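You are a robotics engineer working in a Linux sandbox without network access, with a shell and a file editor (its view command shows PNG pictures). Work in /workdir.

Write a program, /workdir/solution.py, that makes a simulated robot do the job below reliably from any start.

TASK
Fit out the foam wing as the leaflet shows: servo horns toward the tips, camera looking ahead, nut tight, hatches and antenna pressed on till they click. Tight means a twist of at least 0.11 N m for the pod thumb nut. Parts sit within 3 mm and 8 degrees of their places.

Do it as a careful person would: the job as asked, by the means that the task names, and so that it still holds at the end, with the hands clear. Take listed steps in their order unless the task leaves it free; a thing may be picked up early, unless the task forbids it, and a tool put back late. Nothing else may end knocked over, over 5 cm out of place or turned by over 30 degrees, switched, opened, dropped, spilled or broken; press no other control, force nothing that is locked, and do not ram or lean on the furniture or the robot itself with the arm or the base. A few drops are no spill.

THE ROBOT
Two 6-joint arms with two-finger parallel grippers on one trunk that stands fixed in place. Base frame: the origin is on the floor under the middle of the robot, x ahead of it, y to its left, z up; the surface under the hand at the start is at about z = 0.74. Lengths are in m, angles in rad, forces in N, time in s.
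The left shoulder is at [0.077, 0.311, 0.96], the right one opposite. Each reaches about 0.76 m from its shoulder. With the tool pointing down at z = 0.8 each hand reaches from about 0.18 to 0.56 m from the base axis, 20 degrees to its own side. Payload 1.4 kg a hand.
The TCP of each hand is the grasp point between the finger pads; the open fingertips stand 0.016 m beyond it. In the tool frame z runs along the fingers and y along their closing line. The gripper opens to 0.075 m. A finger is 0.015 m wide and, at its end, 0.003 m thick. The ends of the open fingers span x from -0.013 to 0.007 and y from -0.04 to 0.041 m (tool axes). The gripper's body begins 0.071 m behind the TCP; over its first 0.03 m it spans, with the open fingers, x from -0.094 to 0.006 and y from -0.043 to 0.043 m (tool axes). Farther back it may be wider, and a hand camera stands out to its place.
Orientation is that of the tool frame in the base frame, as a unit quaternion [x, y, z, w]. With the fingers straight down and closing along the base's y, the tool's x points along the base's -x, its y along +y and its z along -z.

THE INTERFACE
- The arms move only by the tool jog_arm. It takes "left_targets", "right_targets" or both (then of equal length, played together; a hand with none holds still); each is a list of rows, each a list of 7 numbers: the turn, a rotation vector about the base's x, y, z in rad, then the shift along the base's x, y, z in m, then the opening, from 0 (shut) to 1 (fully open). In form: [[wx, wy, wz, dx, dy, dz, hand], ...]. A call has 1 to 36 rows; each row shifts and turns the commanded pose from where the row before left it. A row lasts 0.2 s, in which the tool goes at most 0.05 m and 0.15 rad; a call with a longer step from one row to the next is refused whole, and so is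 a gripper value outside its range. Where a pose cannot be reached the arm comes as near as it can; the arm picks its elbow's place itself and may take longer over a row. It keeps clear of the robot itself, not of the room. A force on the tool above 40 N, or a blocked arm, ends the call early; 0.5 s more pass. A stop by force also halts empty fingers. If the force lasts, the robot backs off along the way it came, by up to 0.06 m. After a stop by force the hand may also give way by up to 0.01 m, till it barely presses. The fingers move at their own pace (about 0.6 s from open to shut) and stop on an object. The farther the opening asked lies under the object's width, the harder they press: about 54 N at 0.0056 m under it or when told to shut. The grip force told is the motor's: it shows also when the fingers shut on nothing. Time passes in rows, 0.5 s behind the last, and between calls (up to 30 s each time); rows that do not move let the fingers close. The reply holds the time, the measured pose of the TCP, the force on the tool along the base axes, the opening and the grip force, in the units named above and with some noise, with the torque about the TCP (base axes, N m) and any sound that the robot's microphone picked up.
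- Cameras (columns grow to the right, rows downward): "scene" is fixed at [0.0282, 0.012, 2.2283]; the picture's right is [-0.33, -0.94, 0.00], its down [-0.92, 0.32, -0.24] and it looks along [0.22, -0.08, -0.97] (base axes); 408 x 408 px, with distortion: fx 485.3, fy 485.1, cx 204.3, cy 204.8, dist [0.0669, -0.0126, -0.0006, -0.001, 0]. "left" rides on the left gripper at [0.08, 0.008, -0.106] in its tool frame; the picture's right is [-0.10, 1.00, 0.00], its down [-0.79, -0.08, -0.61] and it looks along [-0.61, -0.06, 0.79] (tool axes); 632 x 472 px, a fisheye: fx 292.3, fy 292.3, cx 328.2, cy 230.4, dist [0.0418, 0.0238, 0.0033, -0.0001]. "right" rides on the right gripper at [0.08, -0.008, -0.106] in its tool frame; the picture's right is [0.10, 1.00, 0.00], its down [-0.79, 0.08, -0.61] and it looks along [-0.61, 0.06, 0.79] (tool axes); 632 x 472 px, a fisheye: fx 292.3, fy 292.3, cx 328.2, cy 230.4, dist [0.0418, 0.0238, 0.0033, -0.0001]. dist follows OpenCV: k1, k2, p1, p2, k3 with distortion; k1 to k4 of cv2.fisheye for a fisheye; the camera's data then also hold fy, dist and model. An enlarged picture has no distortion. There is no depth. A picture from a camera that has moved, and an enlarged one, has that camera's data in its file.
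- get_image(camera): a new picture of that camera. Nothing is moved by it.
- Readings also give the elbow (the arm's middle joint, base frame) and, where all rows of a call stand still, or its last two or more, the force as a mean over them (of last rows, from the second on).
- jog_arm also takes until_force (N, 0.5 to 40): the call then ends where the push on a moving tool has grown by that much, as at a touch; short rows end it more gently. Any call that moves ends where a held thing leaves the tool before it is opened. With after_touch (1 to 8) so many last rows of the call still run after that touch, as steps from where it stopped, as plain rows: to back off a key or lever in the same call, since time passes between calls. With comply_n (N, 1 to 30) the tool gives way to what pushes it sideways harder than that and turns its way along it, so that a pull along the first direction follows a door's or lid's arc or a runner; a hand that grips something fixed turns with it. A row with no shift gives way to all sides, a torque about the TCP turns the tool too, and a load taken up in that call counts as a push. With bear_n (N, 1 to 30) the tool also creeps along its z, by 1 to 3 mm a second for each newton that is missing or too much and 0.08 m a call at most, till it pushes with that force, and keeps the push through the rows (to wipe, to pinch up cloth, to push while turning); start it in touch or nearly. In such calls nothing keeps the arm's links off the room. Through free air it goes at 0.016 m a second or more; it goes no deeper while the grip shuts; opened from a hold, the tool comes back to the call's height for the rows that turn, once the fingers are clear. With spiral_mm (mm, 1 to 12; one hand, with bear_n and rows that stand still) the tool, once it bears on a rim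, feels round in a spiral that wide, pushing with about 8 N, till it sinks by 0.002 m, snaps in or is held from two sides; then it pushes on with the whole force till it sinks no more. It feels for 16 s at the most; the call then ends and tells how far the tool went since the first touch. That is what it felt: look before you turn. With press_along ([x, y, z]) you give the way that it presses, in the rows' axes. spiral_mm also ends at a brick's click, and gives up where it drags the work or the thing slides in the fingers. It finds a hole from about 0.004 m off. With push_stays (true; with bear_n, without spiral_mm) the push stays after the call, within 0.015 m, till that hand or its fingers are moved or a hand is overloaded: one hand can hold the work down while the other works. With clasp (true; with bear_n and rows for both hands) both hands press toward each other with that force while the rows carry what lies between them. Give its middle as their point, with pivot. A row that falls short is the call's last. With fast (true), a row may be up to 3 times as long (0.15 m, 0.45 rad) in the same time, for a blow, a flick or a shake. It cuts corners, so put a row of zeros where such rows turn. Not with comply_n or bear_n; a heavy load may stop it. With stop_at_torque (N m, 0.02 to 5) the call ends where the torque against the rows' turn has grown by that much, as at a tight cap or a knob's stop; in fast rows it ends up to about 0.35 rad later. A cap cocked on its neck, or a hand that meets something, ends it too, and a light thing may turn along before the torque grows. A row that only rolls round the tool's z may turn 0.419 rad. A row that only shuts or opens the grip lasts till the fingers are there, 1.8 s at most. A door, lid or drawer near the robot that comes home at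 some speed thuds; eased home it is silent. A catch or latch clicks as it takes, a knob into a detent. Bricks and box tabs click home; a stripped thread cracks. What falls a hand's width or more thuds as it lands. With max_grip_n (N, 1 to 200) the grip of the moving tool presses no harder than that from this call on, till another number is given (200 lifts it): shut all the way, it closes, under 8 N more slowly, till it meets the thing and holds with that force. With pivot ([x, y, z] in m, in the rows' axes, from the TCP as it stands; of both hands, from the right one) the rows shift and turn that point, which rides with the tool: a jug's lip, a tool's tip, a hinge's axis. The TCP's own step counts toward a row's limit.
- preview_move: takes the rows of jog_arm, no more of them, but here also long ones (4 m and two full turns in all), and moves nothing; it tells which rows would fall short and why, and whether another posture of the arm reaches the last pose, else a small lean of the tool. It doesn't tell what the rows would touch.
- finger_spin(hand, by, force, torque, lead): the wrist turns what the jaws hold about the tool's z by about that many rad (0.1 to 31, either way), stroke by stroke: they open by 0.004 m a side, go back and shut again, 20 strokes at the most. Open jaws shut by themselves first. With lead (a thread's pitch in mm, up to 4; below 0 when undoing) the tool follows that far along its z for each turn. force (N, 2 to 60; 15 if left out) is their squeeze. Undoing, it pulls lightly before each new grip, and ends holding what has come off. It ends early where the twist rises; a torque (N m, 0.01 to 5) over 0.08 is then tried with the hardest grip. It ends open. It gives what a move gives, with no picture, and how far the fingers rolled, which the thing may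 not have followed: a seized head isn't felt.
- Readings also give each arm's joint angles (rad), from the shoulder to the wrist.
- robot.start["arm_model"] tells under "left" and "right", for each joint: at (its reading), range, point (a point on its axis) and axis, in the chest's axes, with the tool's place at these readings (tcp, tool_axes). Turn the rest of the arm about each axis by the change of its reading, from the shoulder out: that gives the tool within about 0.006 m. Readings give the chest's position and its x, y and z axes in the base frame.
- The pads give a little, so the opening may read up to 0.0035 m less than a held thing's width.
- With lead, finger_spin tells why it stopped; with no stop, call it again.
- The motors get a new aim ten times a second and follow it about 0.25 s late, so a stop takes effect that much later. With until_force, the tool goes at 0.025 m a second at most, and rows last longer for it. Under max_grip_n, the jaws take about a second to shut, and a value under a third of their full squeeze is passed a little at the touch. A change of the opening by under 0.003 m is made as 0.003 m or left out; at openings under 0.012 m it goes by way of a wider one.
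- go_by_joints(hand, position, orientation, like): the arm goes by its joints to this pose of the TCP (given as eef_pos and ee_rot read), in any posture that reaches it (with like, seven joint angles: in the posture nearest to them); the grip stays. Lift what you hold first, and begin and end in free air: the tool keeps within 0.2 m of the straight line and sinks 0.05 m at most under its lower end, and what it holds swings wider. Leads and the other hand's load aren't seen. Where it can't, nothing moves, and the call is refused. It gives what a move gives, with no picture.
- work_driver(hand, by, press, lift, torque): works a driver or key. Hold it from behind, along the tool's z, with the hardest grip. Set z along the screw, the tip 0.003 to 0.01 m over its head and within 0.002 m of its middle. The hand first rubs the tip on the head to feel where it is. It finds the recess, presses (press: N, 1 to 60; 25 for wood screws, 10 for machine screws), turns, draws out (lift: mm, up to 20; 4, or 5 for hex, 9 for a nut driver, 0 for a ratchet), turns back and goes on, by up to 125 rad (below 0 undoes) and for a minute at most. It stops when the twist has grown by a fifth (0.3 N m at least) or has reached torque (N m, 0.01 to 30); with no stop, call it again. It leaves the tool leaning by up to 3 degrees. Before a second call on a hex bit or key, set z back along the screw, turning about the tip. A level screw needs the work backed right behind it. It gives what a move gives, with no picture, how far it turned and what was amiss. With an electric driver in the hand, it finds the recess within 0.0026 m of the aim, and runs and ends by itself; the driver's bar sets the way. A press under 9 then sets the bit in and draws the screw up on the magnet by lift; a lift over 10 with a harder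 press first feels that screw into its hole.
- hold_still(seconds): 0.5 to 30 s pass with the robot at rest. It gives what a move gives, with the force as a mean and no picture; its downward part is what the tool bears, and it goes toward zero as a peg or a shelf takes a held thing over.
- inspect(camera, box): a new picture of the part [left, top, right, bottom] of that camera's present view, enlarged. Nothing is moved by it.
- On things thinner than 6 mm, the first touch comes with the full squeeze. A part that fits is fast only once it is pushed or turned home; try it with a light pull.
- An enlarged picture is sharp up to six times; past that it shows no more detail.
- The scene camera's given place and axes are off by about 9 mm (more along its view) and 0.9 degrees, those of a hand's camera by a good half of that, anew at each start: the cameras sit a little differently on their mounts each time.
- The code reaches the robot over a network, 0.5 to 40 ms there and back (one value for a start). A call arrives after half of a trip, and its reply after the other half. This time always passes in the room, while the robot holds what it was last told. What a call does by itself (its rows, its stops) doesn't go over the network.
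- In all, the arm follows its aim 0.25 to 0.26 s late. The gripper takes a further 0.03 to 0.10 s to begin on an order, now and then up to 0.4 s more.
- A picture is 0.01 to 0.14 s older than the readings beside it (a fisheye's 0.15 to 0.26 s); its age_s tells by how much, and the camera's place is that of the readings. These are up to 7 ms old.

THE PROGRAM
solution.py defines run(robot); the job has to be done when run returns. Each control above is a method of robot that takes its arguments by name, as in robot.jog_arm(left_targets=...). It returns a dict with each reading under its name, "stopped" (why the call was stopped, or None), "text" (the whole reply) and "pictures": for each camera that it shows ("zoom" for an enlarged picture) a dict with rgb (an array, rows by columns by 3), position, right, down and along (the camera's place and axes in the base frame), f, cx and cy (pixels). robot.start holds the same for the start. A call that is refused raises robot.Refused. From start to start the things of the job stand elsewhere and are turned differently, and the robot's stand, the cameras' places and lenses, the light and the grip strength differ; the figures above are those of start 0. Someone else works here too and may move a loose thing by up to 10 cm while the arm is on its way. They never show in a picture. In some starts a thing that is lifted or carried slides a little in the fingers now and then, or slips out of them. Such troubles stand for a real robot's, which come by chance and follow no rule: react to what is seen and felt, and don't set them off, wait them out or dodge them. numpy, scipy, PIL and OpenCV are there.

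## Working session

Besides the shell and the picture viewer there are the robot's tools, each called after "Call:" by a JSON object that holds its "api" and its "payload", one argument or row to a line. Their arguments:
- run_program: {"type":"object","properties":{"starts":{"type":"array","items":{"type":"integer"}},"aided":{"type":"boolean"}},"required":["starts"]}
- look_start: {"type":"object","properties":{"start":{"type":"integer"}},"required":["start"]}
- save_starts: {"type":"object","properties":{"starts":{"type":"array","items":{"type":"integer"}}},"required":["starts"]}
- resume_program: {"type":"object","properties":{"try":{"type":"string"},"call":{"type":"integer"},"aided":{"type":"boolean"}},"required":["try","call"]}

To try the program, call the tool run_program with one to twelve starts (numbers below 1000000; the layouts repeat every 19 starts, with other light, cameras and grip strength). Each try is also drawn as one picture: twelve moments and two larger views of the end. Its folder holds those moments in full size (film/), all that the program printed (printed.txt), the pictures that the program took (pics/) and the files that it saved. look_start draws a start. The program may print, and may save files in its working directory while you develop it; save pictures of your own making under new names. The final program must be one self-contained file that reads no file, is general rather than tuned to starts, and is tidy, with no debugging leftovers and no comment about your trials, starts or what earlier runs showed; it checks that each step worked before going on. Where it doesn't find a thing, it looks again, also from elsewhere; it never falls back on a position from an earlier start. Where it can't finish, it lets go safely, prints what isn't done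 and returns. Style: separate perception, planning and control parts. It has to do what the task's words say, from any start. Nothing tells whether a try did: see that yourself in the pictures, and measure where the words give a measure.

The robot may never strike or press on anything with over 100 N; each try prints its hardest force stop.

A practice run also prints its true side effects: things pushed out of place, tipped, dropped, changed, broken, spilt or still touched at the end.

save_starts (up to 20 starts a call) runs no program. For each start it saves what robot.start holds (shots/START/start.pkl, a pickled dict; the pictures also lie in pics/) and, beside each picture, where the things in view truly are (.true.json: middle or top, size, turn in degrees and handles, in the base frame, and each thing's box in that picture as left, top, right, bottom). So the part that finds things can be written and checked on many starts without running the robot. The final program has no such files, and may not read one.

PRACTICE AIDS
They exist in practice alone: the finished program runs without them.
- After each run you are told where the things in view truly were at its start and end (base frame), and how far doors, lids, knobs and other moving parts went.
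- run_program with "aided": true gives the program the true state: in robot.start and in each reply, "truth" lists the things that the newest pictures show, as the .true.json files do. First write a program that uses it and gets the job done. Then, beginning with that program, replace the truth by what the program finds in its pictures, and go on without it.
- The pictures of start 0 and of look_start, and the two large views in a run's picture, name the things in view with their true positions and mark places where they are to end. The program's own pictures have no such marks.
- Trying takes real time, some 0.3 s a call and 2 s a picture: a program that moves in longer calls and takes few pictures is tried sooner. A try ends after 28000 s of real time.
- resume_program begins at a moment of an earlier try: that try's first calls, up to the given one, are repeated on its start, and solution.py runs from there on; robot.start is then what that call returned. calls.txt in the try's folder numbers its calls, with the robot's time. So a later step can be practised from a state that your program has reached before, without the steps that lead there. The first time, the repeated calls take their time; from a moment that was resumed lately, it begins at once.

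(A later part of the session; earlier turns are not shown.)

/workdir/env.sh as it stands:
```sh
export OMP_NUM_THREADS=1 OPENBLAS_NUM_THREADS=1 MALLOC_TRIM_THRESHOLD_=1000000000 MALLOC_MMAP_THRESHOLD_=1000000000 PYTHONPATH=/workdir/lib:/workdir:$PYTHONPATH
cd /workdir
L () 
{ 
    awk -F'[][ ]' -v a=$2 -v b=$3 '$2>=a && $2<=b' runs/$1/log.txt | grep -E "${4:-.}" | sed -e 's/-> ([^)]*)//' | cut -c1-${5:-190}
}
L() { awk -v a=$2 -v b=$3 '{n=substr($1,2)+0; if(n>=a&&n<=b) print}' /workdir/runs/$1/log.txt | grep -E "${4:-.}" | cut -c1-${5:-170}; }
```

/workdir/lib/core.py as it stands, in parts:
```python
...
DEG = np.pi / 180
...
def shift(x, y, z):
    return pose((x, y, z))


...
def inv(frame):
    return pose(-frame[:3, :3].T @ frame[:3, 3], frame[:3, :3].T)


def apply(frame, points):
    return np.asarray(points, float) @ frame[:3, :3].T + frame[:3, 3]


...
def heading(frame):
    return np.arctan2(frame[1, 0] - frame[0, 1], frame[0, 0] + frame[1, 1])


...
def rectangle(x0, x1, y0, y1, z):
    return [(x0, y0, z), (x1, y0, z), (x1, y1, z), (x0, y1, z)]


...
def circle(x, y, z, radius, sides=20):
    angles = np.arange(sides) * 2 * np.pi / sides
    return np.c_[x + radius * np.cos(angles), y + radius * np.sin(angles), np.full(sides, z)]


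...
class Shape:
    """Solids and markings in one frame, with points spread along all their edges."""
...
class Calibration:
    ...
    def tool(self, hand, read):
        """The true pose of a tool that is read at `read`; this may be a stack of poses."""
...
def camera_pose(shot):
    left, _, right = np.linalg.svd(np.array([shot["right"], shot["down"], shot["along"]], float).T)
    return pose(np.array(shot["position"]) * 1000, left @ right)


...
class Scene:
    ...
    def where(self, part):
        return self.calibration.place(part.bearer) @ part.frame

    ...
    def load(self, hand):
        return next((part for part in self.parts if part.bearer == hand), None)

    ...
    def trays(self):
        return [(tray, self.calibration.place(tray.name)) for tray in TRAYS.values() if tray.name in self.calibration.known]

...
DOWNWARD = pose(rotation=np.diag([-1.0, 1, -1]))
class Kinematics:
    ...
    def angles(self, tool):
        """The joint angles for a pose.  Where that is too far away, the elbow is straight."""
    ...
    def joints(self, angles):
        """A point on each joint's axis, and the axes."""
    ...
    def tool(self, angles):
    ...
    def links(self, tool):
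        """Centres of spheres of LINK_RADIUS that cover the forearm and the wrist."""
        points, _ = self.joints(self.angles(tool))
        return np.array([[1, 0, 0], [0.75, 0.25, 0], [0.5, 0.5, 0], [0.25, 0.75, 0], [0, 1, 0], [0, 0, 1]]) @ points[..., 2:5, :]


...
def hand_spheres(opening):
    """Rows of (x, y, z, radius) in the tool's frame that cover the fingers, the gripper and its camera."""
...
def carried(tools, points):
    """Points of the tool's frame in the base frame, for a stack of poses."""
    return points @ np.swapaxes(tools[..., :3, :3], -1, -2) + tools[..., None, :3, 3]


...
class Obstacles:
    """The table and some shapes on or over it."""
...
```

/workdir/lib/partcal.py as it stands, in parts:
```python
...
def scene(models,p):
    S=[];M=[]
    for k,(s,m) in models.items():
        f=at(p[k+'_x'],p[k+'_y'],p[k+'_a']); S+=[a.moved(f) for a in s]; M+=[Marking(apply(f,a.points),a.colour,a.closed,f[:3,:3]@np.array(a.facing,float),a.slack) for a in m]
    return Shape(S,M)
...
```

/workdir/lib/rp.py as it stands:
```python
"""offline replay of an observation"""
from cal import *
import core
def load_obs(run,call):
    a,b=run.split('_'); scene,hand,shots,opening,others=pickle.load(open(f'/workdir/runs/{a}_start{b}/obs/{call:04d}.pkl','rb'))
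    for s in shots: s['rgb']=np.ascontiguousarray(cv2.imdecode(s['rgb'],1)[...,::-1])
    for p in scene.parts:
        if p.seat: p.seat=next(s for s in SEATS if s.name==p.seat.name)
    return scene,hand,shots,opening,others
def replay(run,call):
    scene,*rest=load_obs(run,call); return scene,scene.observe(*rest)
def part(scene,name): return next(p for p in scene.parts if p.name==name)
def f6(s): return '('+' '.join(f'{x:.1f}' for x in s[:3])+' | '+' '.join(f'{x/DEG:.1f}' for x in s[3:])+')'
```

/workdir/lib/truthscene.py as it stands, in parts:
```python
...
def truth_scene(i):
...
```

```bash
cd /workdir; source env.sh; cat > t15.py <<'EOT'
from core import *
import pickle
np.set_printoptions(suppress=True,linewidth=200)
D=pickle.load(open('prevD.pkl','rb'))
D=[d for d in D if d[3]]
T=np.array([d[1] for d in D]); OP=np.array([d[2] for d in D]); L=np.array([d[0].links(d[1]) for d in D]); BASE=np.array([d[0].base for d in D])
C=np.array(list(itertools.product((-90,4),(-62,62),(-101,-71))))
P=carried(T,C); F=np.where((OP>.5)[:,None,None],carried(T,hand_spheres(75)[:-17,:3]),carried(T,hand_spheres(22)[:-17,:3])); cam=carried(T,np.array([[88,0,-116.]]))[:,0]
H=np.array([heading(t@inv(DOWNWARD))/DEG for t in T]); tilt=np.arccos(-T[:,2,2])/DEG
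import cv2
im=np.full((900,1500,3),255,np.uint8)
def px(p,k): return (int(k*500+(p[0]-60)*2.4),int(880-(p[2]-700)*2.6))
for k in range(3): cv2.rectangle(im,px((60,0,843),k),px((160,0,895),k),(0,0,255),1)
for i in range(len(T)):
    for k,Q in enumerate((P[i],F[i],cam[i][None])):
        q=Q[Q[:,0].argmin()]; cv2.circle(im,px(q,k),2,(0,0,0) if tilt[i]<8 else (255,0,0) if T[i,0,2]>0 else (0,160,0),-1)
cv2.imwrite('v/a.png',im)
EOT
python3 t15.py
```

```text
(no output)
```

View /workdir/v/a.png

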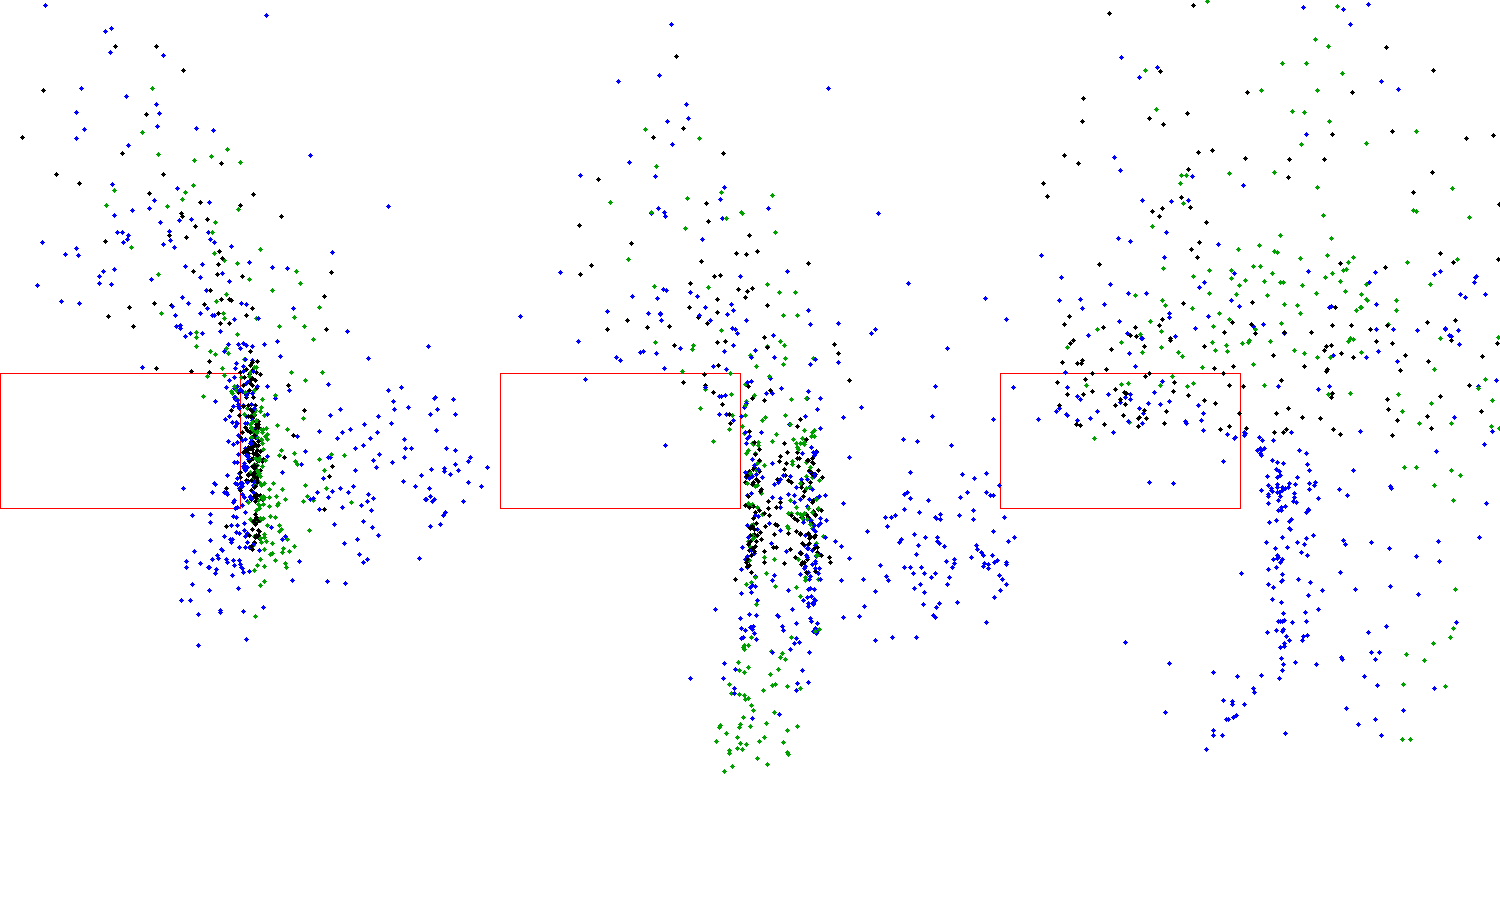

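```bash
cd /workdir; source env.sh; cat > t15.py <<'EOT'
from core import *
import pickle
from scipy.optimize import least_squares
np.set_printoptions(suppress=True,linewidth=200)
D=pickle.load(open('prevD.pkl','rb'))
D=[d for d in D if d[3]]
T=np.array([d[1] for d in D]); OP=np.array([d[2] for d in D]); L=np.array([d[0].links(d[1]) for d in D]); BASE=np.array([d[0].base for d in D])
def dist(P,box=(160,843,895)):
    q=np.maximum(np.array([-200,box[1]])-P[...,::2],P[...,::2]-np.array([box[0],box[2]])); return np.linalg.norm(np.maximum(q,0),axis=-1)+np.minimum(q.max(-1),0)
U=np.array([p for p in itertools.product(np.linspace(0,1,7),repeat=3) if sum(x in(0,1) for x in p)>=2])
def bx(p): return np.array([p[0],-p[2],p[3]])+U*np.array([p[1]-p[0],2*p[2],p[4]-p[3]])
F=np.where((OP>.5)[:,None,None],carried(T,hand_spheres(75)[:-17,:3]),carried(T,hand_spheres(22)[:-17,:3]))
def model(p,ret=False):
    box=(160,p[10],p[11])
    A=carried(T,bx(p[:5])); Bb=carried(T,bx(p[5:10])); M=carried(T,np.array([(-44,0,z) for z in (-110,-135,-160)]))
    allp=np.concatenate([A,Bb,F],1)
    r=np.linalg.norm((allp-BASE[:,None])[...,:2],axis=-1)-p[13]; h=allp[...,2]-p[14]
    base=(np.linalg.norm(np.maximum(np.stack([r,h]),0),axis=0)+np.minimum(np.maximum(r,h),0)).min(1)
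    d=np.c_[dist(A,box).min(1)-6,dist(Bb,box).min(1)-6,dist(F,box).min(1)-6,dist(M,box).min(1)-p[12],base-6]
    return d if ret else d.min(1)
p0=np.array([-90,3,62,-101,-71,65,100,22,-135,-100,790,858.,40,45,990])
r=least_squares(lambda p:np.r_[model(p),0.02*(p-p0)],p0,loss='cauchy',f_scale=2,max_nfev=25,diff_step=0.002)
print(np.round(r.x,1)); d=model(r.x,True); m=d.min(1)
for i in range(5):
    s=d.argmin(1)==i
    if s.any(): print(i,s.sum(),np.round(np.percentile(m[s],[0,2,10,50,90,98,100]),1))
for i in np.flatnonzero(m>8)[:16]:
    s=np.sign(BASE[i,1]); print('x%d y%d z%d tilt %d head %d op %.1f'%(T[i,0,3],T[i,1,3]*s,T[i,2,3],np.arccos(-T[i,2,2])/DEG,heading(T[i]@inv(DOWNWARD))/DEG*s,OP[i]),np.round(d[i]),'wrist from base',np.round(np.linalg.norm((L[i,-2:]-BASE[i])[:,:2],axis=1)),np.round(L[i,-2:,2]))
print((m>8).sum(),BASE[0])
EOT
time timeout 200 python3 t15.py
```

```text
[ -91.1    3.9   61.5  -66.3  -51.7   58.8   95.8   -0.  -110.6 -127.2  795.1  859.1   31.4   56.9 1022.2]
0 327 [-17.5  -4.2  -1.9   0.1   2.6   9.4  16.3]
1 140 [-32.6 -19.7  -3.7   0.3  10.   13.9  16.5]
2 231 [-14.8 -10.2  -3.5  -1.   15.1  22.4  25.1]
3 6 [-2.4 -2.2 -1.6  0.2  5.1  5.8  6. ]
4 75 [-16.4 -14.7 -10.2   0.    8.8  17.8  19.5]
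x205 y8 z872 tilt 3 head -96 op 0.3 [ 61. 131.  23. 100. 194.] wrist from base [372. 369.] [1112. 1038.]
x205 y267 z876 tilt 30 head 72 op 0.3 [ 16. 143.  23.  83.  29.] wrist from base [222. 197.] [1068.  998.]
x291 y414 z766 tilt 17 head 29 op 0.3 [ 73.   9.  83. 105.  69.] wrist from base [238. 257.] [1009.  937.]
x216 y231 z831 tilt 15 head 61 op 0.3 [14. 48. 17. 77. 45.] wrist from base [165. 168.] [1077. 1003.]
x282 y343 z795 tilt 30 head 48 op 0.3 [45. 16. 62. 89. 75.] wrist from base [159. 189.] [1029.  961.]
x306 y-76 z796 tilt 30 head 33 op 0.3 [ 74.  12.  86. 105. 318.] wrist from base [431. 435.] [1036.  962.]
x217 y411 z819 tilt 4 head -87 op 0.3 [11. 87. 23. 66. 43.] wrist from base [190. 185.] [1060.  986.]
x301 y261 z834 tilt 55 head 37 op 0.3 [54. 10. 69. 85. 99.] wrist from base [165. 191.] [1035.  966.]
x300 y230 z774 tilt 45 head 41 op 0.3 [ 54.  10.  69.  58. 105.] wrist from base [173. 199.] [992. 922.]
x199 y74 z851 tilt 30 head 36 op 0.3 [ 36. 118.  15.  99. 138.] wrist from base [291. 278.] [1046.  973.]
x279 y130 z776 tilt 30 head 48 op 0.3 [ 43.  16.  61.  83. 153.] wrist from base [286. 280.] [1016.  942.]
x221 y11 z813 tilt 30 head -116 op 0.3 [ 11. 107.  22.  71. 198.] wrist from base [298. 314.] [1052.  980.]
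x213 y18 z844 tilt 15 head -65 op 0.3 [ 23.  61.  19.  83. 132.] wrist from base [300. 319.] [1088. 1016.]
x312 y-8 z763 tilt 45 head 26 op 0.3 [ 74.   8.  84.  61. 267.] wrist from base [389. 389.] [987. 913.]
x217 y-63 z848 tilt 3 head -140 op 0.3 [ 31. 134.  10.  70. 269.] wrist from base [395. 400.] [1089. 1015.]
x298 y100 z775 tilt 30 head 35 op 0.3 [ 66.  11.  79.  93. 178.] wrist from base [291. 298.] [1015.  941.]
76 [ 59.9 300.  960. ]
real	0m20.074s
user	0m19.918s
sys	0m0.152s
```

```bash
cd /workdir; source env.sh; cat > t15.py <<'EOT'
from core import *
import pickle
np.set_printoptions(suppress=True,linewidth=200)
D=pickle.load(open('prevD.pkl','rb'))
O=Obstacles([(Shape([box(-200,160,-425,425,795,859,"black")],spacing=1000),np.eye(4))])
def dist(P,box=(160,795,859)):
    q=np.maximum(np.array([-200,box[1]])-P[...,::2],P[...,::2]-np.array([box[0],box[2]])); return np.linalg.norm(np.maximum(q,0),axis=-1)+np.minimum(q.max(-1),0)
import collections
G=collections.defaultdict(list)
for K,T,op,b,a in D:
    sp=hand_spheres(75); d=dist(apply(T,sp[:,:3]))-sp[:,3]; i=d.argmin()
    G[(b,'z%d x%d'%(sp[i,2],sp[i,0]) if sp[i,3] else 'finger', bool(abs(abs(T[1,3])-300)<110))].append(d[i])
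for k in sorted(G): v=np.array(G[k]); print(k,len(v),np.round(np.percentile(v,[0,10,50,90,98,100]),0))
import glob
from rp import *
for run,n in (('028_4',61),('028_4',126),('028_11',186)):
    try: scene,hand,shots,opening,others=load_obs(run,n)
    except Exception as e: print(e); continue
    read=camera_pose(shots[-1])@inv(scene.nominal_mounts[hand]); tool=scene.calibration.tool(hand,read)
    if n==126: read=shift(*(np.array([226.6,219.9,767.7])-tool[:3,3]))@read
    print(run,n,np.round(read[:3,3]),np.round(tool[:3,3]),[[np.round((dist(apply(read,sp[:,:3]))-sp[:,3])[s].min()) for s in (slice(0,-17),slice(-17,-5),slice(-5,-3),slice(-3,None))] for sp in (hand_spheres(round(opening)),hand_spheres(75))])
EOT
python3 t15.py; L 028_start11 0 400 "robot's body" 140 | head -30 | cut -c1-120
```

```text
(False, 'finger', False) 80 [ 4.  8. 40. 77. 81. 82.]
(False, 'finger', True) 24 [ 9. 15. 53. 79. 82. 83.]
(False, 'z-116 x88', False) 9 [-17.  -3.  44.  65.  77.  79.]
(True, 'finger', False) 283 [-11.   3.   5.   7.   9.  55.]
(True, 'finger', True) 228 [-9.  3.  5. 37. 72. 80.]
(True, 'z-116 x88', False) 146 [-20. -17. -11.   0.   7.  33.]
(True, 'z-116 x88', True) 82 [-36. -19.  -8.   2.  62.  89.]
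(True, 'z-125 x-44', False) 1 [-2. -2. -2. -2. -2. -2.]
(True, 'z-128 x45', False) 12 [-19. -18. -14.  -8.  -6.  -6.]
(True, 'z-128 x45', True) 4 [-48. -45. -35. -23. -19. -18.]
(True, 'z-160 x-44', False) 4 [-13. -12. -11. -10.  -9.  -9.]
(True, 'z-84 x-8', False) 2 [3. 3. 4. 4. 4. 4.]
(True, 'z-84 x-8', True) 2 [0. 1. 2. 4. 4. 4.]
(True, 'z-84 x-80', False) 13 [-9. -7.  2.  7.  7.  7.]
(True, 'z-84 x-80', True) 2 [-8. -7. -2.  3.  4.  4.]
028_4 61 [225. 201. 814.] [236. 202. 817.] [[np.float64(29.0), np.float64(30.0), np.float64(68.0), np.float64(34.0)], [np.float64(4.0), np.float64(30.0), np.float64(68.0), np.float64(34.0)]]
028_4 126 [212. 226. 767.] [232. 227. 814.] [[np.float64(7.0), np.float64(13.0), np.float64(41.0), np.float64(74.0)], [np.float64(-9.0), np.float64(13.0), np.float64(41.0), np.float64(74.0)]]
[Errno 2] No such file or directory: '/workdir/runs/028_start11/obs/0186.pkl'
[13 32s] L 10r (-47.4 120.4 29.3) -> (230.0 315.0 896.4) F (-0.5 -0.1 0.5) w75.0    left hand out of reach, approached a
[25 50s] L 10r (-46.3 117.3 27.1) -> (230.0 316.5 896.5) F (1.5 0.0 -0.8) w75.0    left hand out of reach, approached as
[37 69s] L 10r (-46.9 118.6 27.8) -> (229.7 316.7 894.2) F (0.0 -0.1 -0.4) w75.0    left hand out of reach, approached a
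[158 228s] R 12r (-32.3 339.4 -20.4) -> (242.8 -172.8 934.5) F (0.4 0.3 0.5) w75.0    right hand out of reach, approache
[305 407s] L 10r (-316.3 -0.1 153.6) -> (43.3 28.3 970.0) F (0.5 0.7 0.0) w17.9    left hand out of reach, approached as
[306 409s] L 2r (-40.5 20.7 8.1) -> (43.6 28.6 970.1) F (0.8 0.0 -0.6) w17.9    left hand out of reach, approached as fa
[307 410s] L 2r (-40.8 20.4 8.0) -> (43.6 28.6 970.1) F (0.6 0.1 -0.5) w17.9    left hand out of reach, approached as fa
[308 412s] L 2r (-40.8 20.4 8.0) -> (43.6 28.6 970.1) F (0.3 -0.1 1.1) w17.9    left hand out of reach, approached as fa
[309 413s] L 2r (-40.8 20.4 8.0) -> (43.6 28.6 970.1) F (-0.1 -0.7 -0.1) w17.9    left hand out of reach, approached as 
[310 414s] L 2r (-40.8 20.4 8.0) -> (43.6 28.6 970.1) F (0.8 -0.4 -0.2) w17.9    left hand out of reach, approached as f
[311 416s] L 2r (-40.8 20.4 8.0) -> (43.6 28.6 970.1) F (1.2 0.0 -0.6) w17.9    left hand out of reach, approached as fa
[312 418s] L 2r (-40.8 20.4 8.0) -> (43.6 28.6 970.1) F (2.0 -0.2 -0.1) w17.9    left hand out of reach, approached as f
[313 419s] L 2r (-40.8 20.4 8.0) -> (43.6 28.6 970.1) F (0.4 -0.3 0.6) w17.9    left hand out of reach, approached as fa
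[314 421s] L 2r (-40.8 20.4 8.0) -> (43.6 28.6 970.1) F (0.8 0.8 -0.7) w17.9    left hand out of reach, approached as fa
```

```bash
cd /workdir; source env.sh; cat > t15.py <<'EOT'
from core import *
import pickle
from scipy.optimize import least_squares
np.set_printoptions(suppress=True,linewidth=200)
D=pickle.load(open('prevD.pkl','rb'))
def dist(P,box=(160,795,859)):
    q=np.maximum(np.array([-200,box[1]])-P[...,::2],P[...,::2]-np.array([box[0],box[2]])); return np.linalg.norm(np.maximum(q,0),axis=-1)+np.minimum(q.max(-1),0)
D=[d for d in D if d[3]]
T=np.array([d[1] for d in D]); BASE=np.array([d[0].base for d in D]); sp=hand_spheres(75)[:-3]
rest=(dist(carried(T,sp[:,:3]))-sp[:,3]).min(1); far=abs(abs(T[:,1,3])-300)>110
def m(p):
    S=p.reshape(-1,4); S=np.vstack([S,S*(1,-1,1,1)]); return np.minimum((dist(carried(T,S[:,:3]))-S[:,3]).min(1),rest)-5.5
p0=np.array([85,12,-122,15,70,12,-125,15,40,5,-128,12.])
r=least_squares(lambda p:np.r_[m(p)[far],0.03*(p-p0)],p0,loss='cauchy',f_scale=2,max_nfev=60)
print(np.round(r.x.reshape(-1,4),1)); v=m(r.x); print(np.round(np.percentile(v[far&(rest>10)],[0,5,25,50,75,95,100]),1))
S=r.x.reshape(-1,4); S=np.vstack([sp,S,S*(1,-1,1,1)]); P=carried(T,S[:,:3])
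for i in np.flatnonzero(v>6)[::3]:
    K=D[i][0]; pts,_=K.joints(K.angles(T[i])); a,b=pts[1],pts[2]; t=np.clip((P[i]-a)@(b-a)/((b-a)@(b-a)),0,1); du=np.linalg.norm(P[i]-a-t[:,None]*(b-a),axis=1)-S[:,3]
    s=np.sign(BASE[i,1]); db=dist(P[i],(122,859,1040))-S[:,3]
    print('x%d y%d z%d tilt %d head %d'%(T[i,0,3],T[i,1,3]*s,T[i,2,3],np.arccos(-T[i,2,2])/DEG,heading(T[i]@inv(DOWNWARD))/DEG*s),'shelf %d keepout %d upper %d t%.1f'%(v[i],db.min(),du.min(),t[du.argmin()]),S[du.argmin()].astype(int))
EOT
python3 t15.py; grep -n "def margin" -B22 -A6 src/f_calibration.py
```

```text
[[  86.8   -0.  -120.5   10.4]
 [  69.7   -0.7 -129.1    3. ]
 [  35.1   -0.5 -121.3    1.8]]
[-5.5 -4.9 -1.2  0.5  5.8 14.2 49. ]
x201 y269 z884 tilt 16 head -31 shelf 17 keepout -21 upper 45 t0.0 [  86    0 -120   10]
x241 y178 z890 tilt 45 head -26 shelf 39 keepout -21 upper 60 t0.0 [  86    0 -120   10]
x197 y304 z946 tilt 30 head -109 shelf 63 keepout -23 upper 46 t0.0 [-43 -62 -55   0]
x183 y339 z949 tilt 11 head 108 shelf 61 keepout -37 upper 50 t0.0 [-10  62 -55   0]
x300 y230 z774 tilt 45 head 41 shelf 8 keepout 63 upper 143 t0.0 [ -44    0 -160   42]
x279 y130 z776 tilt 30 head 48 shelf 13 keepout 60 upper 208 t0.3 [ -44    0 -160   42]
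x177 y128 z929 tilt 45 head -71 shelf 49 keepout -22 upper 48 t0.0 [  86    0 -120   10]
x283 y178 z775 tilt 45 head 45 shelf 10 keepout 74 upper 196 t0.2 [ -44    0 -160   42]
x179 y204 z885 tilt 6 head -10 shelf 11 keepout -36 upper 57 t0.1 [  86    0 -120   10]
x270 y243 z839 tilt 45 head 56 shelf 11 keepout 54 upper 140 t0.0 [-37  62 -66   0]
x292 y10 z756 tilt 15 head 15 shelf 6 keepout 50 upper 263 t0.7 [ -44    0 -160   42]
x254 y261 z873 tilt 17 head 2 shelf 80 keepout 5 upper 53 t0.0 [  86    0 -120   10]
x185 y327 z947 tilt 16 head -96 shelf 61 keepout -15 upper 50 t0.0 [-39 -52 -30   0]
x312 y49 z779 tilt 45 head 31 shelf 9 keepout 73 upper 247 t0.5 [ -44    0 -160   42]
x208 y311 z853 tilt 30 head 31 shelf 10 keepout -36 upper 65 t0.0 [  69    0 -129    2]
x209 y353 z879 tilt 4 head 30 shelf 19 keepout 6 upper 55 t0.1 [  86    0 -120   10]
x228 y317 z829 tilt 5 head 23 shelf 33 keepout 11 upper 56 t0.0 [  86    0 -120   10]
x226 y144 z821 tilt 30 head -19 shelf 6 keepout -33 upper 118 t0.0 [  86    0 -120   10]
x286 y8 z786 tilt 30 head 42 shelf 11 keepout 56 upper 249 t0.8 [ -44    0 -160   42]
x207 y308 z928 tilt 7 head -108 shelf 44 keepout -10 upper 50 t0.0 [-51  62 -55   0]
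x216 y234 z945 tilt 31 head 108 shelf 72 keepout 4 upper 51 t0.0 [-90 -62 -66   0]
x212 y368 z920 tilt 45 head 57 shelf 44 keepout -5 upper 61 t0.0 [  86    0 -120   10]
x195 y271 z788 tilt 7 head -3 shelf 16 keepout -25 upper 57 t0.0 [  86    0 -120   10]
x184 y310 z918 tilt 6 head 37 shelf 33 keepout -12 upper 53 t0.2 [  86    0 -120   10]
x163 y319 z906 tilt 15 head 27 shelf 27 keepout -4 upper 43 t0.3 [  86    0 -120   10]
x240 y184 z830 tilt 31 head -25 shelf 15 keepout -21 upper 87 t0.0 [  86    0 -120   10]
x305 y164 z789 tilt 45 head 36 shelf 10 keepout 68 upper 191 t0.2 [ -44    0 -160   42]
x169 y297 z923 tilt 9 head -62 shelf 49 keepout -1 upper 48 t0.0 [  5  52 -30   0]
x179 y238 z904 tilt 1 head -120 shelf 22 keepout -43 upper 51 t0.0 [-11  62 -66   0]
x191 y286 z950 tilt 45 head -70 shelf 71 keepout -8 upper 47 t0.0 [  5  62 -55   0]
18-        self.state = np.zeros(30 + 3 * len(things))
19-        arm = np.r_[(np.array([1.0, 1.3, 1.6, 2.2, 1.6, 2.7, 0.25, 0.25, 0.25]) * DEG) ** 2, np.diag(WANDER)]
20-        self.covariance = np.diag(np.r_[arm, arm, np.zeros(3 * len(things))])
21-        self.known, self.last_read = set(), {}
22-
23-    def tool(self, hand, read):
24-        """The true pose of a tool that is read at `read`; this may be a stack of poses."""
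25-        offsets, _, wander = np.split(self.state[self.slot[hand]:][:15], (6, 9))
26-        kinematics = self.kinematics[hand]
27-        angles = kinematics.angles(read)
28-        result = kinematics.tool(angles + offsets) @ np.linalg.inv(kinematics.tool(angles)) @ read
29-        result[..., :3, :3] = turn(wander[3:])[:3, :3] @ result[..., :3, :3]
30-        result[..., :3, 3] += wander[:3]
31-        return result
32-
33-    def reading(self, hand, tool):
34-        """The reading at which a tool truly has this pose."""
35-        read = tool
36-        for _ in range(5):
37-            read = read @ np.linalg.inv(self.tool(hand, read)) @ tool
38-        return read
39-
40:    def margin(self, hand, tool):
41-        """How far, in rad, the joints are from their limits when the tool truly has this pose."""
42-        angles = self.kinematics[hand].angles(tool)
43-        return np.minimum(*(self.kinematics[hand].margin(angles - share * self.state[self.slot[hand]:][:6]) for share in (0, 1)))
44-
45-    def mount(self, hand):
46-        return shift(0, 0, TIP) @ turn(self.state[self.slot[hand] + 6:][:3]) @ shift(0, 0, -TIP) @ self.mounts[hand]
```

```bash
cd /workdir; source env.sh; L 028_start11 84 135 . 200 | sed -e 's/stops so far.*//' | cut -c1-200 | head -64
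```

```text
[84 131s] look L wing (1.4 -0.1 0.8 | -0.1 0.1 0.1)
[84 131s] SEAT left servo True out 0.8 0.86 (-0.3 0.2 0.5 | -0.4 0.8 -0.4) TRUE (63.0 122.0 18.0) yaw 179 tilt 0 z [6, 31]
[84 131s] ===== right servo real 310s cpu 63s mem 279
[84 131s] plan 1.2s right servo right servo 3.2 left tilt 21 head -90 open 29 short 0.0 > left tilt 15 head -90 open 27 short 6.9 tip (0.0 -5.0 7.1) w 23.0
[85 137s] L 13r (-165.7 153.4 1.8) -> (227.6 319.6 817.6) F (-0.5 0.3 0.8) w27.9    
[87 137s] look L wing (0.2 -0.7 0.6 | 0.3 -0.1 -0.4)
[87 137s] locate 8.3s servo True 0.76 (0.5 1.4 3.7 | 6.5 -0.0 0.2) up 1.00 oriented True
[88 145s] L 2r (0.2 -8.9 -36.2) -> (228.7 309.5 784.2) F (0.5 0.7 0.4) w27.9    
[89 146s] L 2r (-0.1 0.4 -11.7) -> (230.2 309.9 772.9) F (-0.5 1.0 0.5) w27.9    
[90 147s] L 2r (-1.7 -0.1 -6.3) -> (228.4 309.5 765.6) F (0.4 -0.4 0.8) w27.9    
[91 148s] L 1r (0.0 0.0 0.0) -> (228.1 309.9 765.2) F (-0.1 0.1 2.5) w21.7    
[92 149s] L 3r (0.2 0.0 44.7) -> (226.1 309.0 808.8) F (-0.8 -0.1 -1.5) w21.7    
[93 152s] L 13r (165.3 -387.3 -10.7) -> (395.1 -87.2 803.4) F (1.6 -1.4 0.6) w21.7  rel (3.4 -1.3 36.1 | 0.1 -0.4 0.0)  
[95 152s] look L wing (-1.8 2.3 -3.0 | 0.7 -0.1 0.2) load 0.79 (-0.9 0.1 0.9 | 0.1 0.3 -0.1) rel (1.6 0.2 32.5 | 1.1 -0.4 0.2) TRUE (62.0 -122.0 51.0) yaw -1 tilt 1 z [38, 63]
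[96 155s] L 4r (2.2 1.5 -13.4) -> (394.7 -83.4 784.0) F (-1.1 0.8 -0.3) w21.7  rel (-4.1 -0.9 17.2 | -10.6 14.9 0.1)  
[98 155s] look L wing (-0.2 -0.3 -0.6 | 0.0 0.0 -0.1) load 0.76 (-0.1 -0.0 0.1 | 0.0 0.0 0.0) rel (-4.4 -1.3 16.6 | -10.6 14.9 -0.0) TRUE (60.0 -120.0 35.0) yaw 1 tilt 19 z [18, 52]
[99 157s] L 3r (2.4 -0.8 -3.2) -> (396.6 -83.3 779.7) F (-0.6 0.4 -0.1) w21.7  rel (-2.7 -1.0 12.9 | -10.5 14.9 -0.0)  
[100 158s] L 3r (0.7 -1.0 -2.0) -> (398.2 -84.4 778.5) F (0.5 0.0 -0.1) w21.7  rel (-1.2 -2.2 11.7 | -10.9 14.9 -0.3)  
[101 159s] L 4r (3.1 4.2 -1.3) -> (399.9 -82.2 776.5) F (-0.3 -0.3 0.6) w21.7  rel (0.5 -0.0 9.7 | -11.0 15.0 -0.2)  
[102 161s] L 5r (-5.3 -2.8 -4.0) -> (395.8 -84.5 773.6) F (-0.3 1.0 1.1) w21.7  rel (2.0 1.6 5.6 | -0.5 0.3 -0.1)  
[103 162s] L 3r (-0.0 0.0 -2.7) -> (396.3 -84.7 774.1) F (0.0 -1.0 1.5) w21.7  rel (2.6 1.3 6.1 | -0.6 0.2 0.0)  
[104 163s] L 2r (-1.0 -1.0 -3.2) -> (395.6 -85.1 773.7) F (1.1 0.3 1.2) w21.7  rel (1.9 1.0 5.7 | -0.4 0.2 -0.1)  
[105 164s] L 2r (0.0 -0.0 20.0) -> (393.1 -82.3 780.5) F (-0.8 -0.7 -0.3) w21.7  rel (-0.9 4.1 12.5 | 0.2 0.9 -0.0)  
[106 165s] L 1r (2.5 -2.8 13.1) -> (397.0 -86.4 797.6) F (-1.6 1.7 -0.1) w21.7  rel (3.4 -0.3 29.6 | -0.4 -0.4 -0.1)  
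[108 165s] look L wing (0.6 -3.7 0.3 | -0.1 -0.0 0.1) load 0.79 (-0.0 -0.0 0.1 | 0.0 0.0 -0.1) rel (4.0 -4.1 29.8 | -0.4 -0.3 0.1) TRUE (66.0 -125.0 48.0) yaw 0 tilt 1 z [36, 61]
[109 167s] L 4r (-1.7 2.2 -11.3) -> (395.9 -85.6 790.7) F (-1.5 1.7 -0.1) w21.7  rel (3.0 0.7 22.9 | 9.2 -0.7 0.1)  
[111 167s] look L wing (0.5 -0.5 0.2 | -0.1 -0.0 -0.0) load 0.83 (-0.0 -0.0 0.0 | 0.0 -0.0 -0.0) rel (3.4 0.1 23.0 | 9.1 -0.6 0.1) TRUE (65.0 -123.0 42.0) yaw 0 tilt 9 z [27, 56]
[112 170s] L 3r (-1.5 2.0 -9.6) -> (393.8 -82.2 777.6) F (1.9 -1.0 0.7) w21.7  rel (1.0 3.8 9.8 | 9.5 -0.2 0.1)  
[113 171s] L 3r (1.0 -1.8 1.1) -> (395.5 -85.2 781.6) F (-1.2 1.6 -0.6) w21.7  rel (2.9 0.6 13.7 | 9.1 -0.6 0.1)  
[114 172s] L 4r (-4.9 -2.6 -3.3) -> (391.3 -87.4 776.7) F (1.0 0.2 0.2) w21.7  rel (-1.4 -1.6 8.8 | 9.2 -0.6 0.1)  
[115 174s] L 5r (-0.8 3.0 -2.5) -> (391.0 -84.9 775.4) F (0.7 -1.6 1.1) w21.7  rel (-1.4 -2.5 7.3 | 0.2 -1.1 0.1)  
[116 175s] L 3r (0.4 -0.0 -4.3) -> (391.0 -84.9 774.7) F (0.2 -1.5 0.9) w21.7  rel (-2.0 -2.4 6.6 | 0.3 0.3 0.2)  
[117 176s] L 2r (1.0 1.0 -3.7) -> (391.2 -84.5 774.2) F (0.0 -0.5 0.2) w21.7  rel (-1.8 -2.0 6.1 | 0.3 0.3 0.2)  
[118 177s] L 2r (0.0 -0.0 20.0) -> (389.7 -82.3 780.7) F (-0.7 0.7 0.2) w21.7  rel (-3.6 0.4 12.6 | 1.1 1.0 0.2)  
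[119 178s] L 1r (1.5 -2.1 13.4) -> (392.6 -85.6 797.6) F (0.7 -0.4 -0.3) w21.7  rel (-0.2 -3.5 29.5 | -0.4 -0.2 -0.0)  
[121 178s] look L wing (3.0 0.5 -0.3 | 0.1 -0.0 0.9) load 0.79 (0.0 -0.0 -0.0 | -0.0 0.1 -0.0) rel (2.8 -2.9 29.3 | -0.2 -0.2 0.9) TRUE (65.2 -124.9 47.0) yaw 1 tilt 0 z [35, 60]
[122 183s] R 11r (-38.6 320.2 -69.4) -> (228.2 -184.9 891.1) F (0.3 -0.1 0.8) w75.0    
[124 183s] look R wing (-2.1 -7.7 6.2 | 0.5 -0.2 -1.3)
[124 183s] watch True (1.5 -0.0 0.0 | 0.0 0.2 -0.0)
[125 190s] R 10r (44.5 -317.3 58.9) -> (262.4 -504.1 958.9) F (-1.3 1.5 -0.7) w75.0    
[126 191s] L 4r (1.5 2.9 -9.1) -> (395.8 -81.8 790.8) F (2.0 -1.5 -0.4) w21.7  rel (-2.5 -5.0 23.3 | -11.5 14.8 -0.2)  
[128 191s] look L wing (-0.0 -0.5 -0.1 | 0.0 0.1 -0.1) load 0.81 (-1.4 -0.0 -0.0 | -0.0 -0.2 0.0) rel (-2.5 -6.9 23.9 | -11.7 14.9 -0.3) TRUE (64.2 -124.9 41.0) yaw 1 tilt 19 z [24, 58]
[129 194s] L 3r (0.5 4.9 -10.5) -> (395.9 -75.4 777.7) F (0.4 -0.9 0.5) w21.7  rel (-2.4 -0.1 11.0 | -11.5 15.1 -0.1)  
[130 195s] L 3r (0.4 -1.9 -0.1) -> (396.1 -76.1 778.5) F (-0.7 1.0 -0.7) w21.7  rel (-2.1 -0.8 11.7 | -11.5 14.9 -0.1)  
[131 196s] L 4r (4.1 2.7 -1.2) -> (401.0 -73.8 778.4) F (-1.7 0.3 0.0) w21.7  rel (2.8 1.5 11.7 | -11.7 14.8 -0.1)  
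[132 198s] L 5r (-5.3 -2.9 -6.0) -> (396.2 -78.6 776.9) F (-2.7 3.0 0.5) w21.7  rel (3.4 0.8 8.9 | -0.5 0.6 -0.0)  
[133 199s] L 3r (-0.0 0.0 -5.9) -> (396.2 -78.9 776.5) F (-0.4 1.2 1.5) w21.7  rel (3.5 0.5 8.5 | -0.7 0.5 0.0)  
[134 200s] L 2r (-1.0 -1.0 -5.6) -> (396.3 -79.2 775.8) F (-0.2 1.1 4.5) w21.7  rel (3.6 0.2 7.8 | -0.7 0.5 0.0)  
[135 201s] L 2r (0.0 -0.0 20.0) -> (394.5 -77.0 777.9) F (0.6 -0.1 1.6) w21.7  rel (1.5 2.5 9.8 | -0.2 1.0 0.0)  
```

```bash
cd /workdir; source env.sh; sed -n '222,349p' src/c_catalogue.py; sed -n '96,100p' src/c_catalogue.py
```

```text
        coloured = np.vstack([solid.corners for solid in shape.solids if solid.colour == colour])
        self.spot, self.spot_size = (coloured.min(0) + coloured.max(0)) / 2, np.sort(np.ptp(coloured, axis=0) + 2)
        hull = ConvexHull(shape.corners).equations
        volumes = [np.prod(np.ptp(solid.corners, axis=0) + 2 * solid.radius) for solid in shape.solids]
        self.centre = np.average([solid.corners.mean(0) for solid in shape.solids], 0, volumes)
        heights = -(hull @ np.r_[self.centre, 1])
        self.rests = [-Z]       # the directions of the part that can point down
        for down in (X, -X, Y, -Y, Z):
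            for _ in range(8):
                face = (heights / np.maximum(hull[:, :3] @ down, 1e-9)).argmin()
                down = hull[face, :3]
            if heights[face] < 3 * heights.min() and all(
                    symmetry[:3, :3] @ down @ rest < 0.9 for rest in self.rests for symmetry in self.symmetries):
                self.rests.append(down)

    def resting(self, down, angle, x, y, floor):
        """The pose with `down` pointing down, turned by an angle, and with its coloured spot above (x, y)."""
        axis = np.cross(down, -Z)
        frame = turn(Z, angle) @ turn(unit(axis) if axis @ axis > 1e-9 else Y, math.acos(np.clip(-down[2], -1, 1)))
        spot = apply(frame, self.spot)
        return shift(x - spot[0], y - spot[1], floor - apply(frame, self.shape.corners)[:, 2].min()) @ frame


def box_grips(length, width, height, inset):
    """The pairs of faces of a block, with edges rounded by `inset`, that fit between the fingers."""
    low, high = np.array([-length / 2, -width / 2, 0]), np.array([length / 2, width / 2, height])
    return [Grip(axis, low + inset * (1 - way), high - inset * (1 - way)) for axis, way in enumerate(np.eye(3))
            if (high - low)[axis] < FULL_OPENING - 9]


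def plain_kind(length, width, height, colour, radius, lettering):
    return Kind(Shape([block(length, width, 0, height, colour, radius)]), colour, 2,
                box_grips(length, width, height, radius), lettering)


WING = make_wing()
WING_BODY = make_wing_body()
TRAY = make_tray()
TRAY_LABEL = Shape([box(-143, -131, -50, 50, 0, TRAY_FLOOR, "white")], spacing=50)
LEAFLET = make_leaflet()
SHELF = Shape([box(-200, 160, -425, 425, 843, 895, "black")], spacing=1000)      # the robot's own, in the base frame
KINDS = {
    "spar": Kind(Shape([block(5, 220, 0, 12, "black", 0.8)], spacing=2.5), "black", 2,
                 [Grip(0, (-2.5, -10, 0.8), (2.5, 10, 11.2)), Grip(2, (-1.7, -10, 0), (1.7, 10, 12))],
                 reversible=True, thin=True, tray="right", knobs=[(0, y, 12) for y in (0, -50, 50)]),
    "servo": Kind(make_servo(), "blue", 1, box_grips(23, 24, 12.1, 1), knobs=[(0, 6, 12.1)]),
    "battery": plain_kind(70, 34, 24, "yellow", 2.5, (22, 3.5)),
    "autopilot": plain_kind(26, 36, 16, "green", 0.9, (4.5, 11)),
    "receiver": plain_kind(14, 28, 15, "white", 0.8, (3, 5)),
    "motor driver": plain_kind(15, 36, 15, "red", 3.1, (2, 11)),
    "transmitter": Kind(make_transmitter(), "purple", 4, box_grips(28, 28, 10, 1), knobs=[(x, 0, 10) for x in (-10.5, 10.5)]),
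    "satellite": Kind(Shape([block(24, 24, 0, 13, "black", 1), block(18.1, 18.1, 12, 17, "tan", 0.4)]), "black", 4,
                      box_grips(24, 24, 13, 1)),
    "pod": Kind(make_pod(), "crimson", 1, [Grip(1, (29, -10.9, 4), (32.5, 10.9, 29))],
                knobs=[(7, y, 3.5) for y in (-10, 10)]),
    "nut": Kind(make_nut(), "teal", 24, [Grip(1, (-1, -8.85, 3), (1, 8.85, 12)), Grip(2, (-5, -5, 0), (5, 5, 12))], tray="right"),
    "tail hatch": Kind(make_hatch(64, 16, "black"), "black", 2, [Grip(1, (-29, -27, 0), (29, 27, 11))], tray="right"),
    "nose hatch": Kind(make_hatch(114, 19, "orange"), "orange", 2, [Grip(1, (-54, -27, 0), (54, 27, 14))], tray="right"),
    "antenna": Kind(make_antenna(), "gold", 24, [Grip(1, (-1, -8.8, 31), (1, 8.8, 42.5)), Grip(2, (-4, -4, 0), (4, 4, 45))],
                    tray="right"),
    "camera": Kind(make_camera(), "teal", 1, [Grip(1, (-3, -11.5, 10), (8, 11.5, 21.2))], knobs=[(2, 0, 24.9)]),
    "fin": Kind(make_fin(), "orange", 1, [Grip(1, (18, -2, 46), (36, 2, 77)), Grip(0, (-29.8, -2, 0), (29.8, 2, 21))],
                thin=True, knobs=[(21, 0, 78)]),
}


@dataclass
class Tray:
    name: str
    body: Shape
    holders: list       # the kinds of part that it has holders for, each with its pose in the tray


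TRAYS = {
    "left": Tray("gear tray", make_tray_body([(19.7, -61.9, 23, 5, 16), (101.7, -61.9, 23, 5, 16), (81.9, 20.1, 2, 2, 12)]),
                 [("fin", shift(19.7, -61.9, TRAY_FLOOR)), ("fin", shift(101.7, -61.9, TRAY_FLOOR)),
                  ("pod", shift(81.9, 20.1, TRAY_FLOOR))]),
    "right": Tray("hatch tray", make_tray_body([(-82, 67.9, 10, 5.5, 12), (98, 67.9, 10, 5.5, 12), (35, -59, 2.5, 2.5, 12)]),
                  [("spar", shift(8, 67.9, TRAY_FLOOR) @ turn(Z, np.pi / 2))]),
}


@dataclass(eq=False)
class Seat:
    """A part's place in the wing.  Coming down, the part first touches at the height `rim` over its
    place; it may be let go anywhere below the height `caught`.  `rise` tells how much higher a
    pocket's rim is on its +x and its +y side than opposite.  `leans` limits, in degrees, how far the
    tool may lean toward its camera's side."""
    name: str
    kind: str
    frame: np.ndarray
    rim: float
    caught: float
    fit: str
    rise: tuple = (0, 0)
    leans: tuple = (-90, 90)


def deck_pocket(name, kind, x, floor):
    return Seat(name, kind, shift(x, 0, floor), DECK - floor, min(DECK - floor - 0.5, 9), "pocket")


def panel_pocket(name, kind, x, y, floor, angle=0.0):
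    half = KINDS[kind].shape.high[:2]
    rims = np.array([[wing_top(*(x, y) + side * half * way) for side in (1, -1)] for way in np.eye(2)]) - floor
    return Seat(name, kind, shift(x, y, floor) @ turn(Z, angle), rims.mean(), rims.min() - 0.5, "pocket", rims[:, 0] - rims[:, 1])


SEATS = [
    Seat("spar", "spar", shift(20, 0, 10), DECK - 10, 13.5, "slot"),
    panel_pocket("left servo", "servo", 63, 122, 6, np.pi),
    panel_pocket("right servo", "servo", 63, -122, 6),
    deck_pocket("battery", "battery", -61.1, 12),
    deck_pocket("autopilot", "autopilot", 46.9, 19),
    deck_pocket("radio receiver", "receiver", -7, 19),
    deck_pocket("motor driver", "motor driver", 75.1, 19),
    panel_pocket("video transmitter", "transmitter", -11, -72, 13),
    panel_pocket("satellite receiver", "satellite", -11, 72, 13),
    Seat("motor pod", "pod", shift(STUD_X, 0, DECK), 10, 3, "stud"),
    Seat("thumb nut", "nut", shift(STUD_X, 0, DECK + 3.5), 6.5, 4, "thread", leans=(10, 35)),
    Seat("tail hatch", "tail hatch", shift(59, 0, DECK), 5, 3.5, "click"),
    Seat("nose hatch", "nose hatch", shift(-47, 0, DECK), 5, 3.5, "click"),
    Seat("antenna", "antenna", shift(-11, -72, 27), 8, 5, "click", leans=(-8, 8)),
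    deck_pocket("camera", "camera", -123.2, 19),
    Seat("right fin", "fin", shift(79.2, -202, 3.3), 18.5, 13.5, "slot"),
    Seat("left fin", "fin", shift(79.2, 202, 3.3), 18.5, 13.5, "slot"),
]
NUT_SEAT = next(seat for seat in SEATS if seat.fit == "thread")
FINGER_SECTIONS = [(16, -3.6, 0, 1.5), (14.5, -6.3, 0, 2.7), (5, -14.9, 0, 4.4), (-5, -22.8, 0, 6.1),
                   (-14, -31.5, 0.75, 8), (-30, -48.4, 2.3, 15), (-45, -69.9, 4.9, 21.1), (-57, -87.9, 5.7, 25.3),
                   (-66, -90, 5.7, 25.3)]
```

```bash
cd /workdir; source env.sh; grep -n "def table_outline" -A22 src/e_search.py; cat > t16.py <<'EOT'
from core import *
import pickle
from truthscene import truth_scene
for i in range(19):
    st=pickle.load(open(f'shots/{i}/start.pkl','rb')); sh=st['pictures']['scene']; C=camera_pose(sh)
    K=np.array([[sh['f'],0,sh['cx']],[0,sh.get('fy',sh['f']),sh['cy']],[0,0,1]])
    xs=np.arange(100,1000,2.); ys=np.arange(-900,800,2.); G=np.stack(np.meshgrid(xs,ys,[740.],indexing='ij'),-1).reshape(-1,3)
    uv=cv2.projectPoints(apply(inv(C),G),np.zeros(3),np.zeros(3),K,np.array(sh['dist']))[0].reshape(len(xs),len(ys),2).astype(np.float32)
    im=cv2.remap(sh['rgb'],uv[...,0],uv[...,1],1).astype(float)
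    sc=truth_scene(i); sc=sc[0] if isinstance(sc,tuple) else sc; W=sc.wing; tr=[f for _,f in sc.trays()]
    g=(im[...,1]>1.15*im[...,0])&(im[...,1]>im[...,2])
    g=cv2.morphologyEx(g.astype(np.uint8),cv2.MORPH_OPEN,np.ones((5,5)))
    P=np.argwhere(g); P=np.c_[xs[P[:,0]],ys[P[:,1]]]
    if len(P)<500: print(i,'not green'); continue
    lo,hi=np.percentile(P,0.2,axis=0),np.percentile(P,99.8,axis=0)
    print(i,'table x %d..%d y %d..%d'%(lo[0],hi[0],lo[1],hi[1]),'wing %d %d'%tuple(W[:2,3]),'trays',[tuple(f[:2,3].astype(int).tolist()) for f in tr],'edge-wing %d edge-trays %d'%(lo[0]-W[0,3],lo[0]-np.mean([f[0,3] for f in tr])))
EOT
python3 t16.py
```

```text
131:def table_outline(top):
132-    """A mask over a top view: the hull of the table top that shows in it."""
133-    features, shown = top
134-    bare = cv2.morphologyEx(((colour_match(features, "table") > 0.7) & shown).astype(np.uint8), cv2.MORPH_OPEN, np.ones((9, 9)))
135-    if bare.any():
136-        cv2.fillConvexPoly(bare, cv2.convexHull(cv2.findNonZero(bare)), 1)
137-    return bare > 0
138-
139-
140-def colour_spots(top, cell, kind, favour, count):
141-    """Places (x, y) in a top view that have about as much of a kind's colour as that part would show.
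142-    `favour` is a map of where the part is to be expected."""
143-    features, shown = top
144-    match = (colour_match(features, kind.colour) * shown).astype(np.float32)
145-    radius = max(0.3 * kind.spot_size[1], 3) / cell
146-    strength = cv2.GaussianBlur(match, (0, 0), radius) - cv2.GaussianBlur(match, (0, 0), 3 * radius)
147-    if kind.spot_size[2] > 5 * kind.spot_size[1]:
148-        strength = cv2.GaussianBlur(np.maximum(strength, 0), (0, 0), kind.spot_size[2] / 5 / cell) * 8
149-    peaks = np.argwhere((strength > 0.04) & (strength >= cv2.dilate(strength, None, iterations=int(2 * radius) + 1)))
150-    peaks = peaks[np.argsort(-(strength * favour)[tuple(peaks.T)])[:count]]
151-    return peaks * cell + (WORK_AREA[0], WORK_AREA[2])
152-
153-
0 table x 198..992 y -702..486 wing 391 -112 trays [(400, 230), (396, -461)] edge-wing -193 edge-trays -200
1 table x 198..974 y -656..516 wing 381 -70 trays [(394, 268), (377, -422)] edge-wing -183 edge-trays -188
2 table x 278..996 y -808..414 wing 433 -173 trays [(444, 169), (444, -519)] edge-wing -155 edge-trays -166
3 table x 262..996 y -754..462 wing 446 -122 trays [(444, 219), (460, -493)] edge-wing -184 edge-trays -190
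4 table x 196..980 y -680..454 wing 413 -72 trays [(394, 269), (405, -453)] edge-wing -217 edge-trays -203
5 table x 184..978 y -720..486 wing 418 -121 trays [(394, 219), (402, -459)] edge-wing -234 edge-trays -214
6 table x 244..996 y -692..578 wing 459 -18 trays [(444, 319), (448, -371)] edge-wing -215 edge-trays -202
7 table x 162..668 y -570..562 wing 344 -67 trays [(344, 269), (380, -442)] edge-wing -182 edge-trays -200
8 table x 248..996 y -604..620 wing 471 -30 trays [(460, 338), (454, -403)] edge-wing -223 edge-trays -209
9 table x 202..752 y -742..488 wing 404 -122 trays [(393, 223), (384, -473)] edge-wing -202 edge-trays -186
10 table x 148..964 y -648..542 wing 323 -132 trays [(349, 211), (364, -487)] edge-wing -175 edge-trays -208
11 table x 132..880 y -536..648 wing 269 37 trays [(295, 371), (286, -323)] edge-wing -137 edge-trays -158
12 table x 242..998 y -794..508 wing 430 -71 trays [(444, 269), (434, -419)] edge-wing -188 edge-trays -197
13 table x 180..956 y -644..410 wing 342 -71 trays [(347, 265), (350, -441)] edge-wing -162 edge-trays -168
14 table x 102..853 y -694..480 wing 294 -125 trays [(294, 219), (295, -472)] edge-wing -192 edge-trays -192
15 table x 234..998 y -548..628 wing 447 11 trays [(446, 379), (444, -319)] edge-wing -213 edge-trays -211
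16 table x 146..896 y -632..506 wing 348 -110 trays [(345, 235), (368, -469)] edge-wing -202 edge-trays -211
17 table x 156..952 y -732..430 wing 353 -169 trays [(344, 169), (374, -511)] edge-wing -197 edge-trays -203
18 table x 146..934 y -556..654 wing 336 31 trays [(348, 384), (323, -306)] edge-wing -190 edge-trays -190
```

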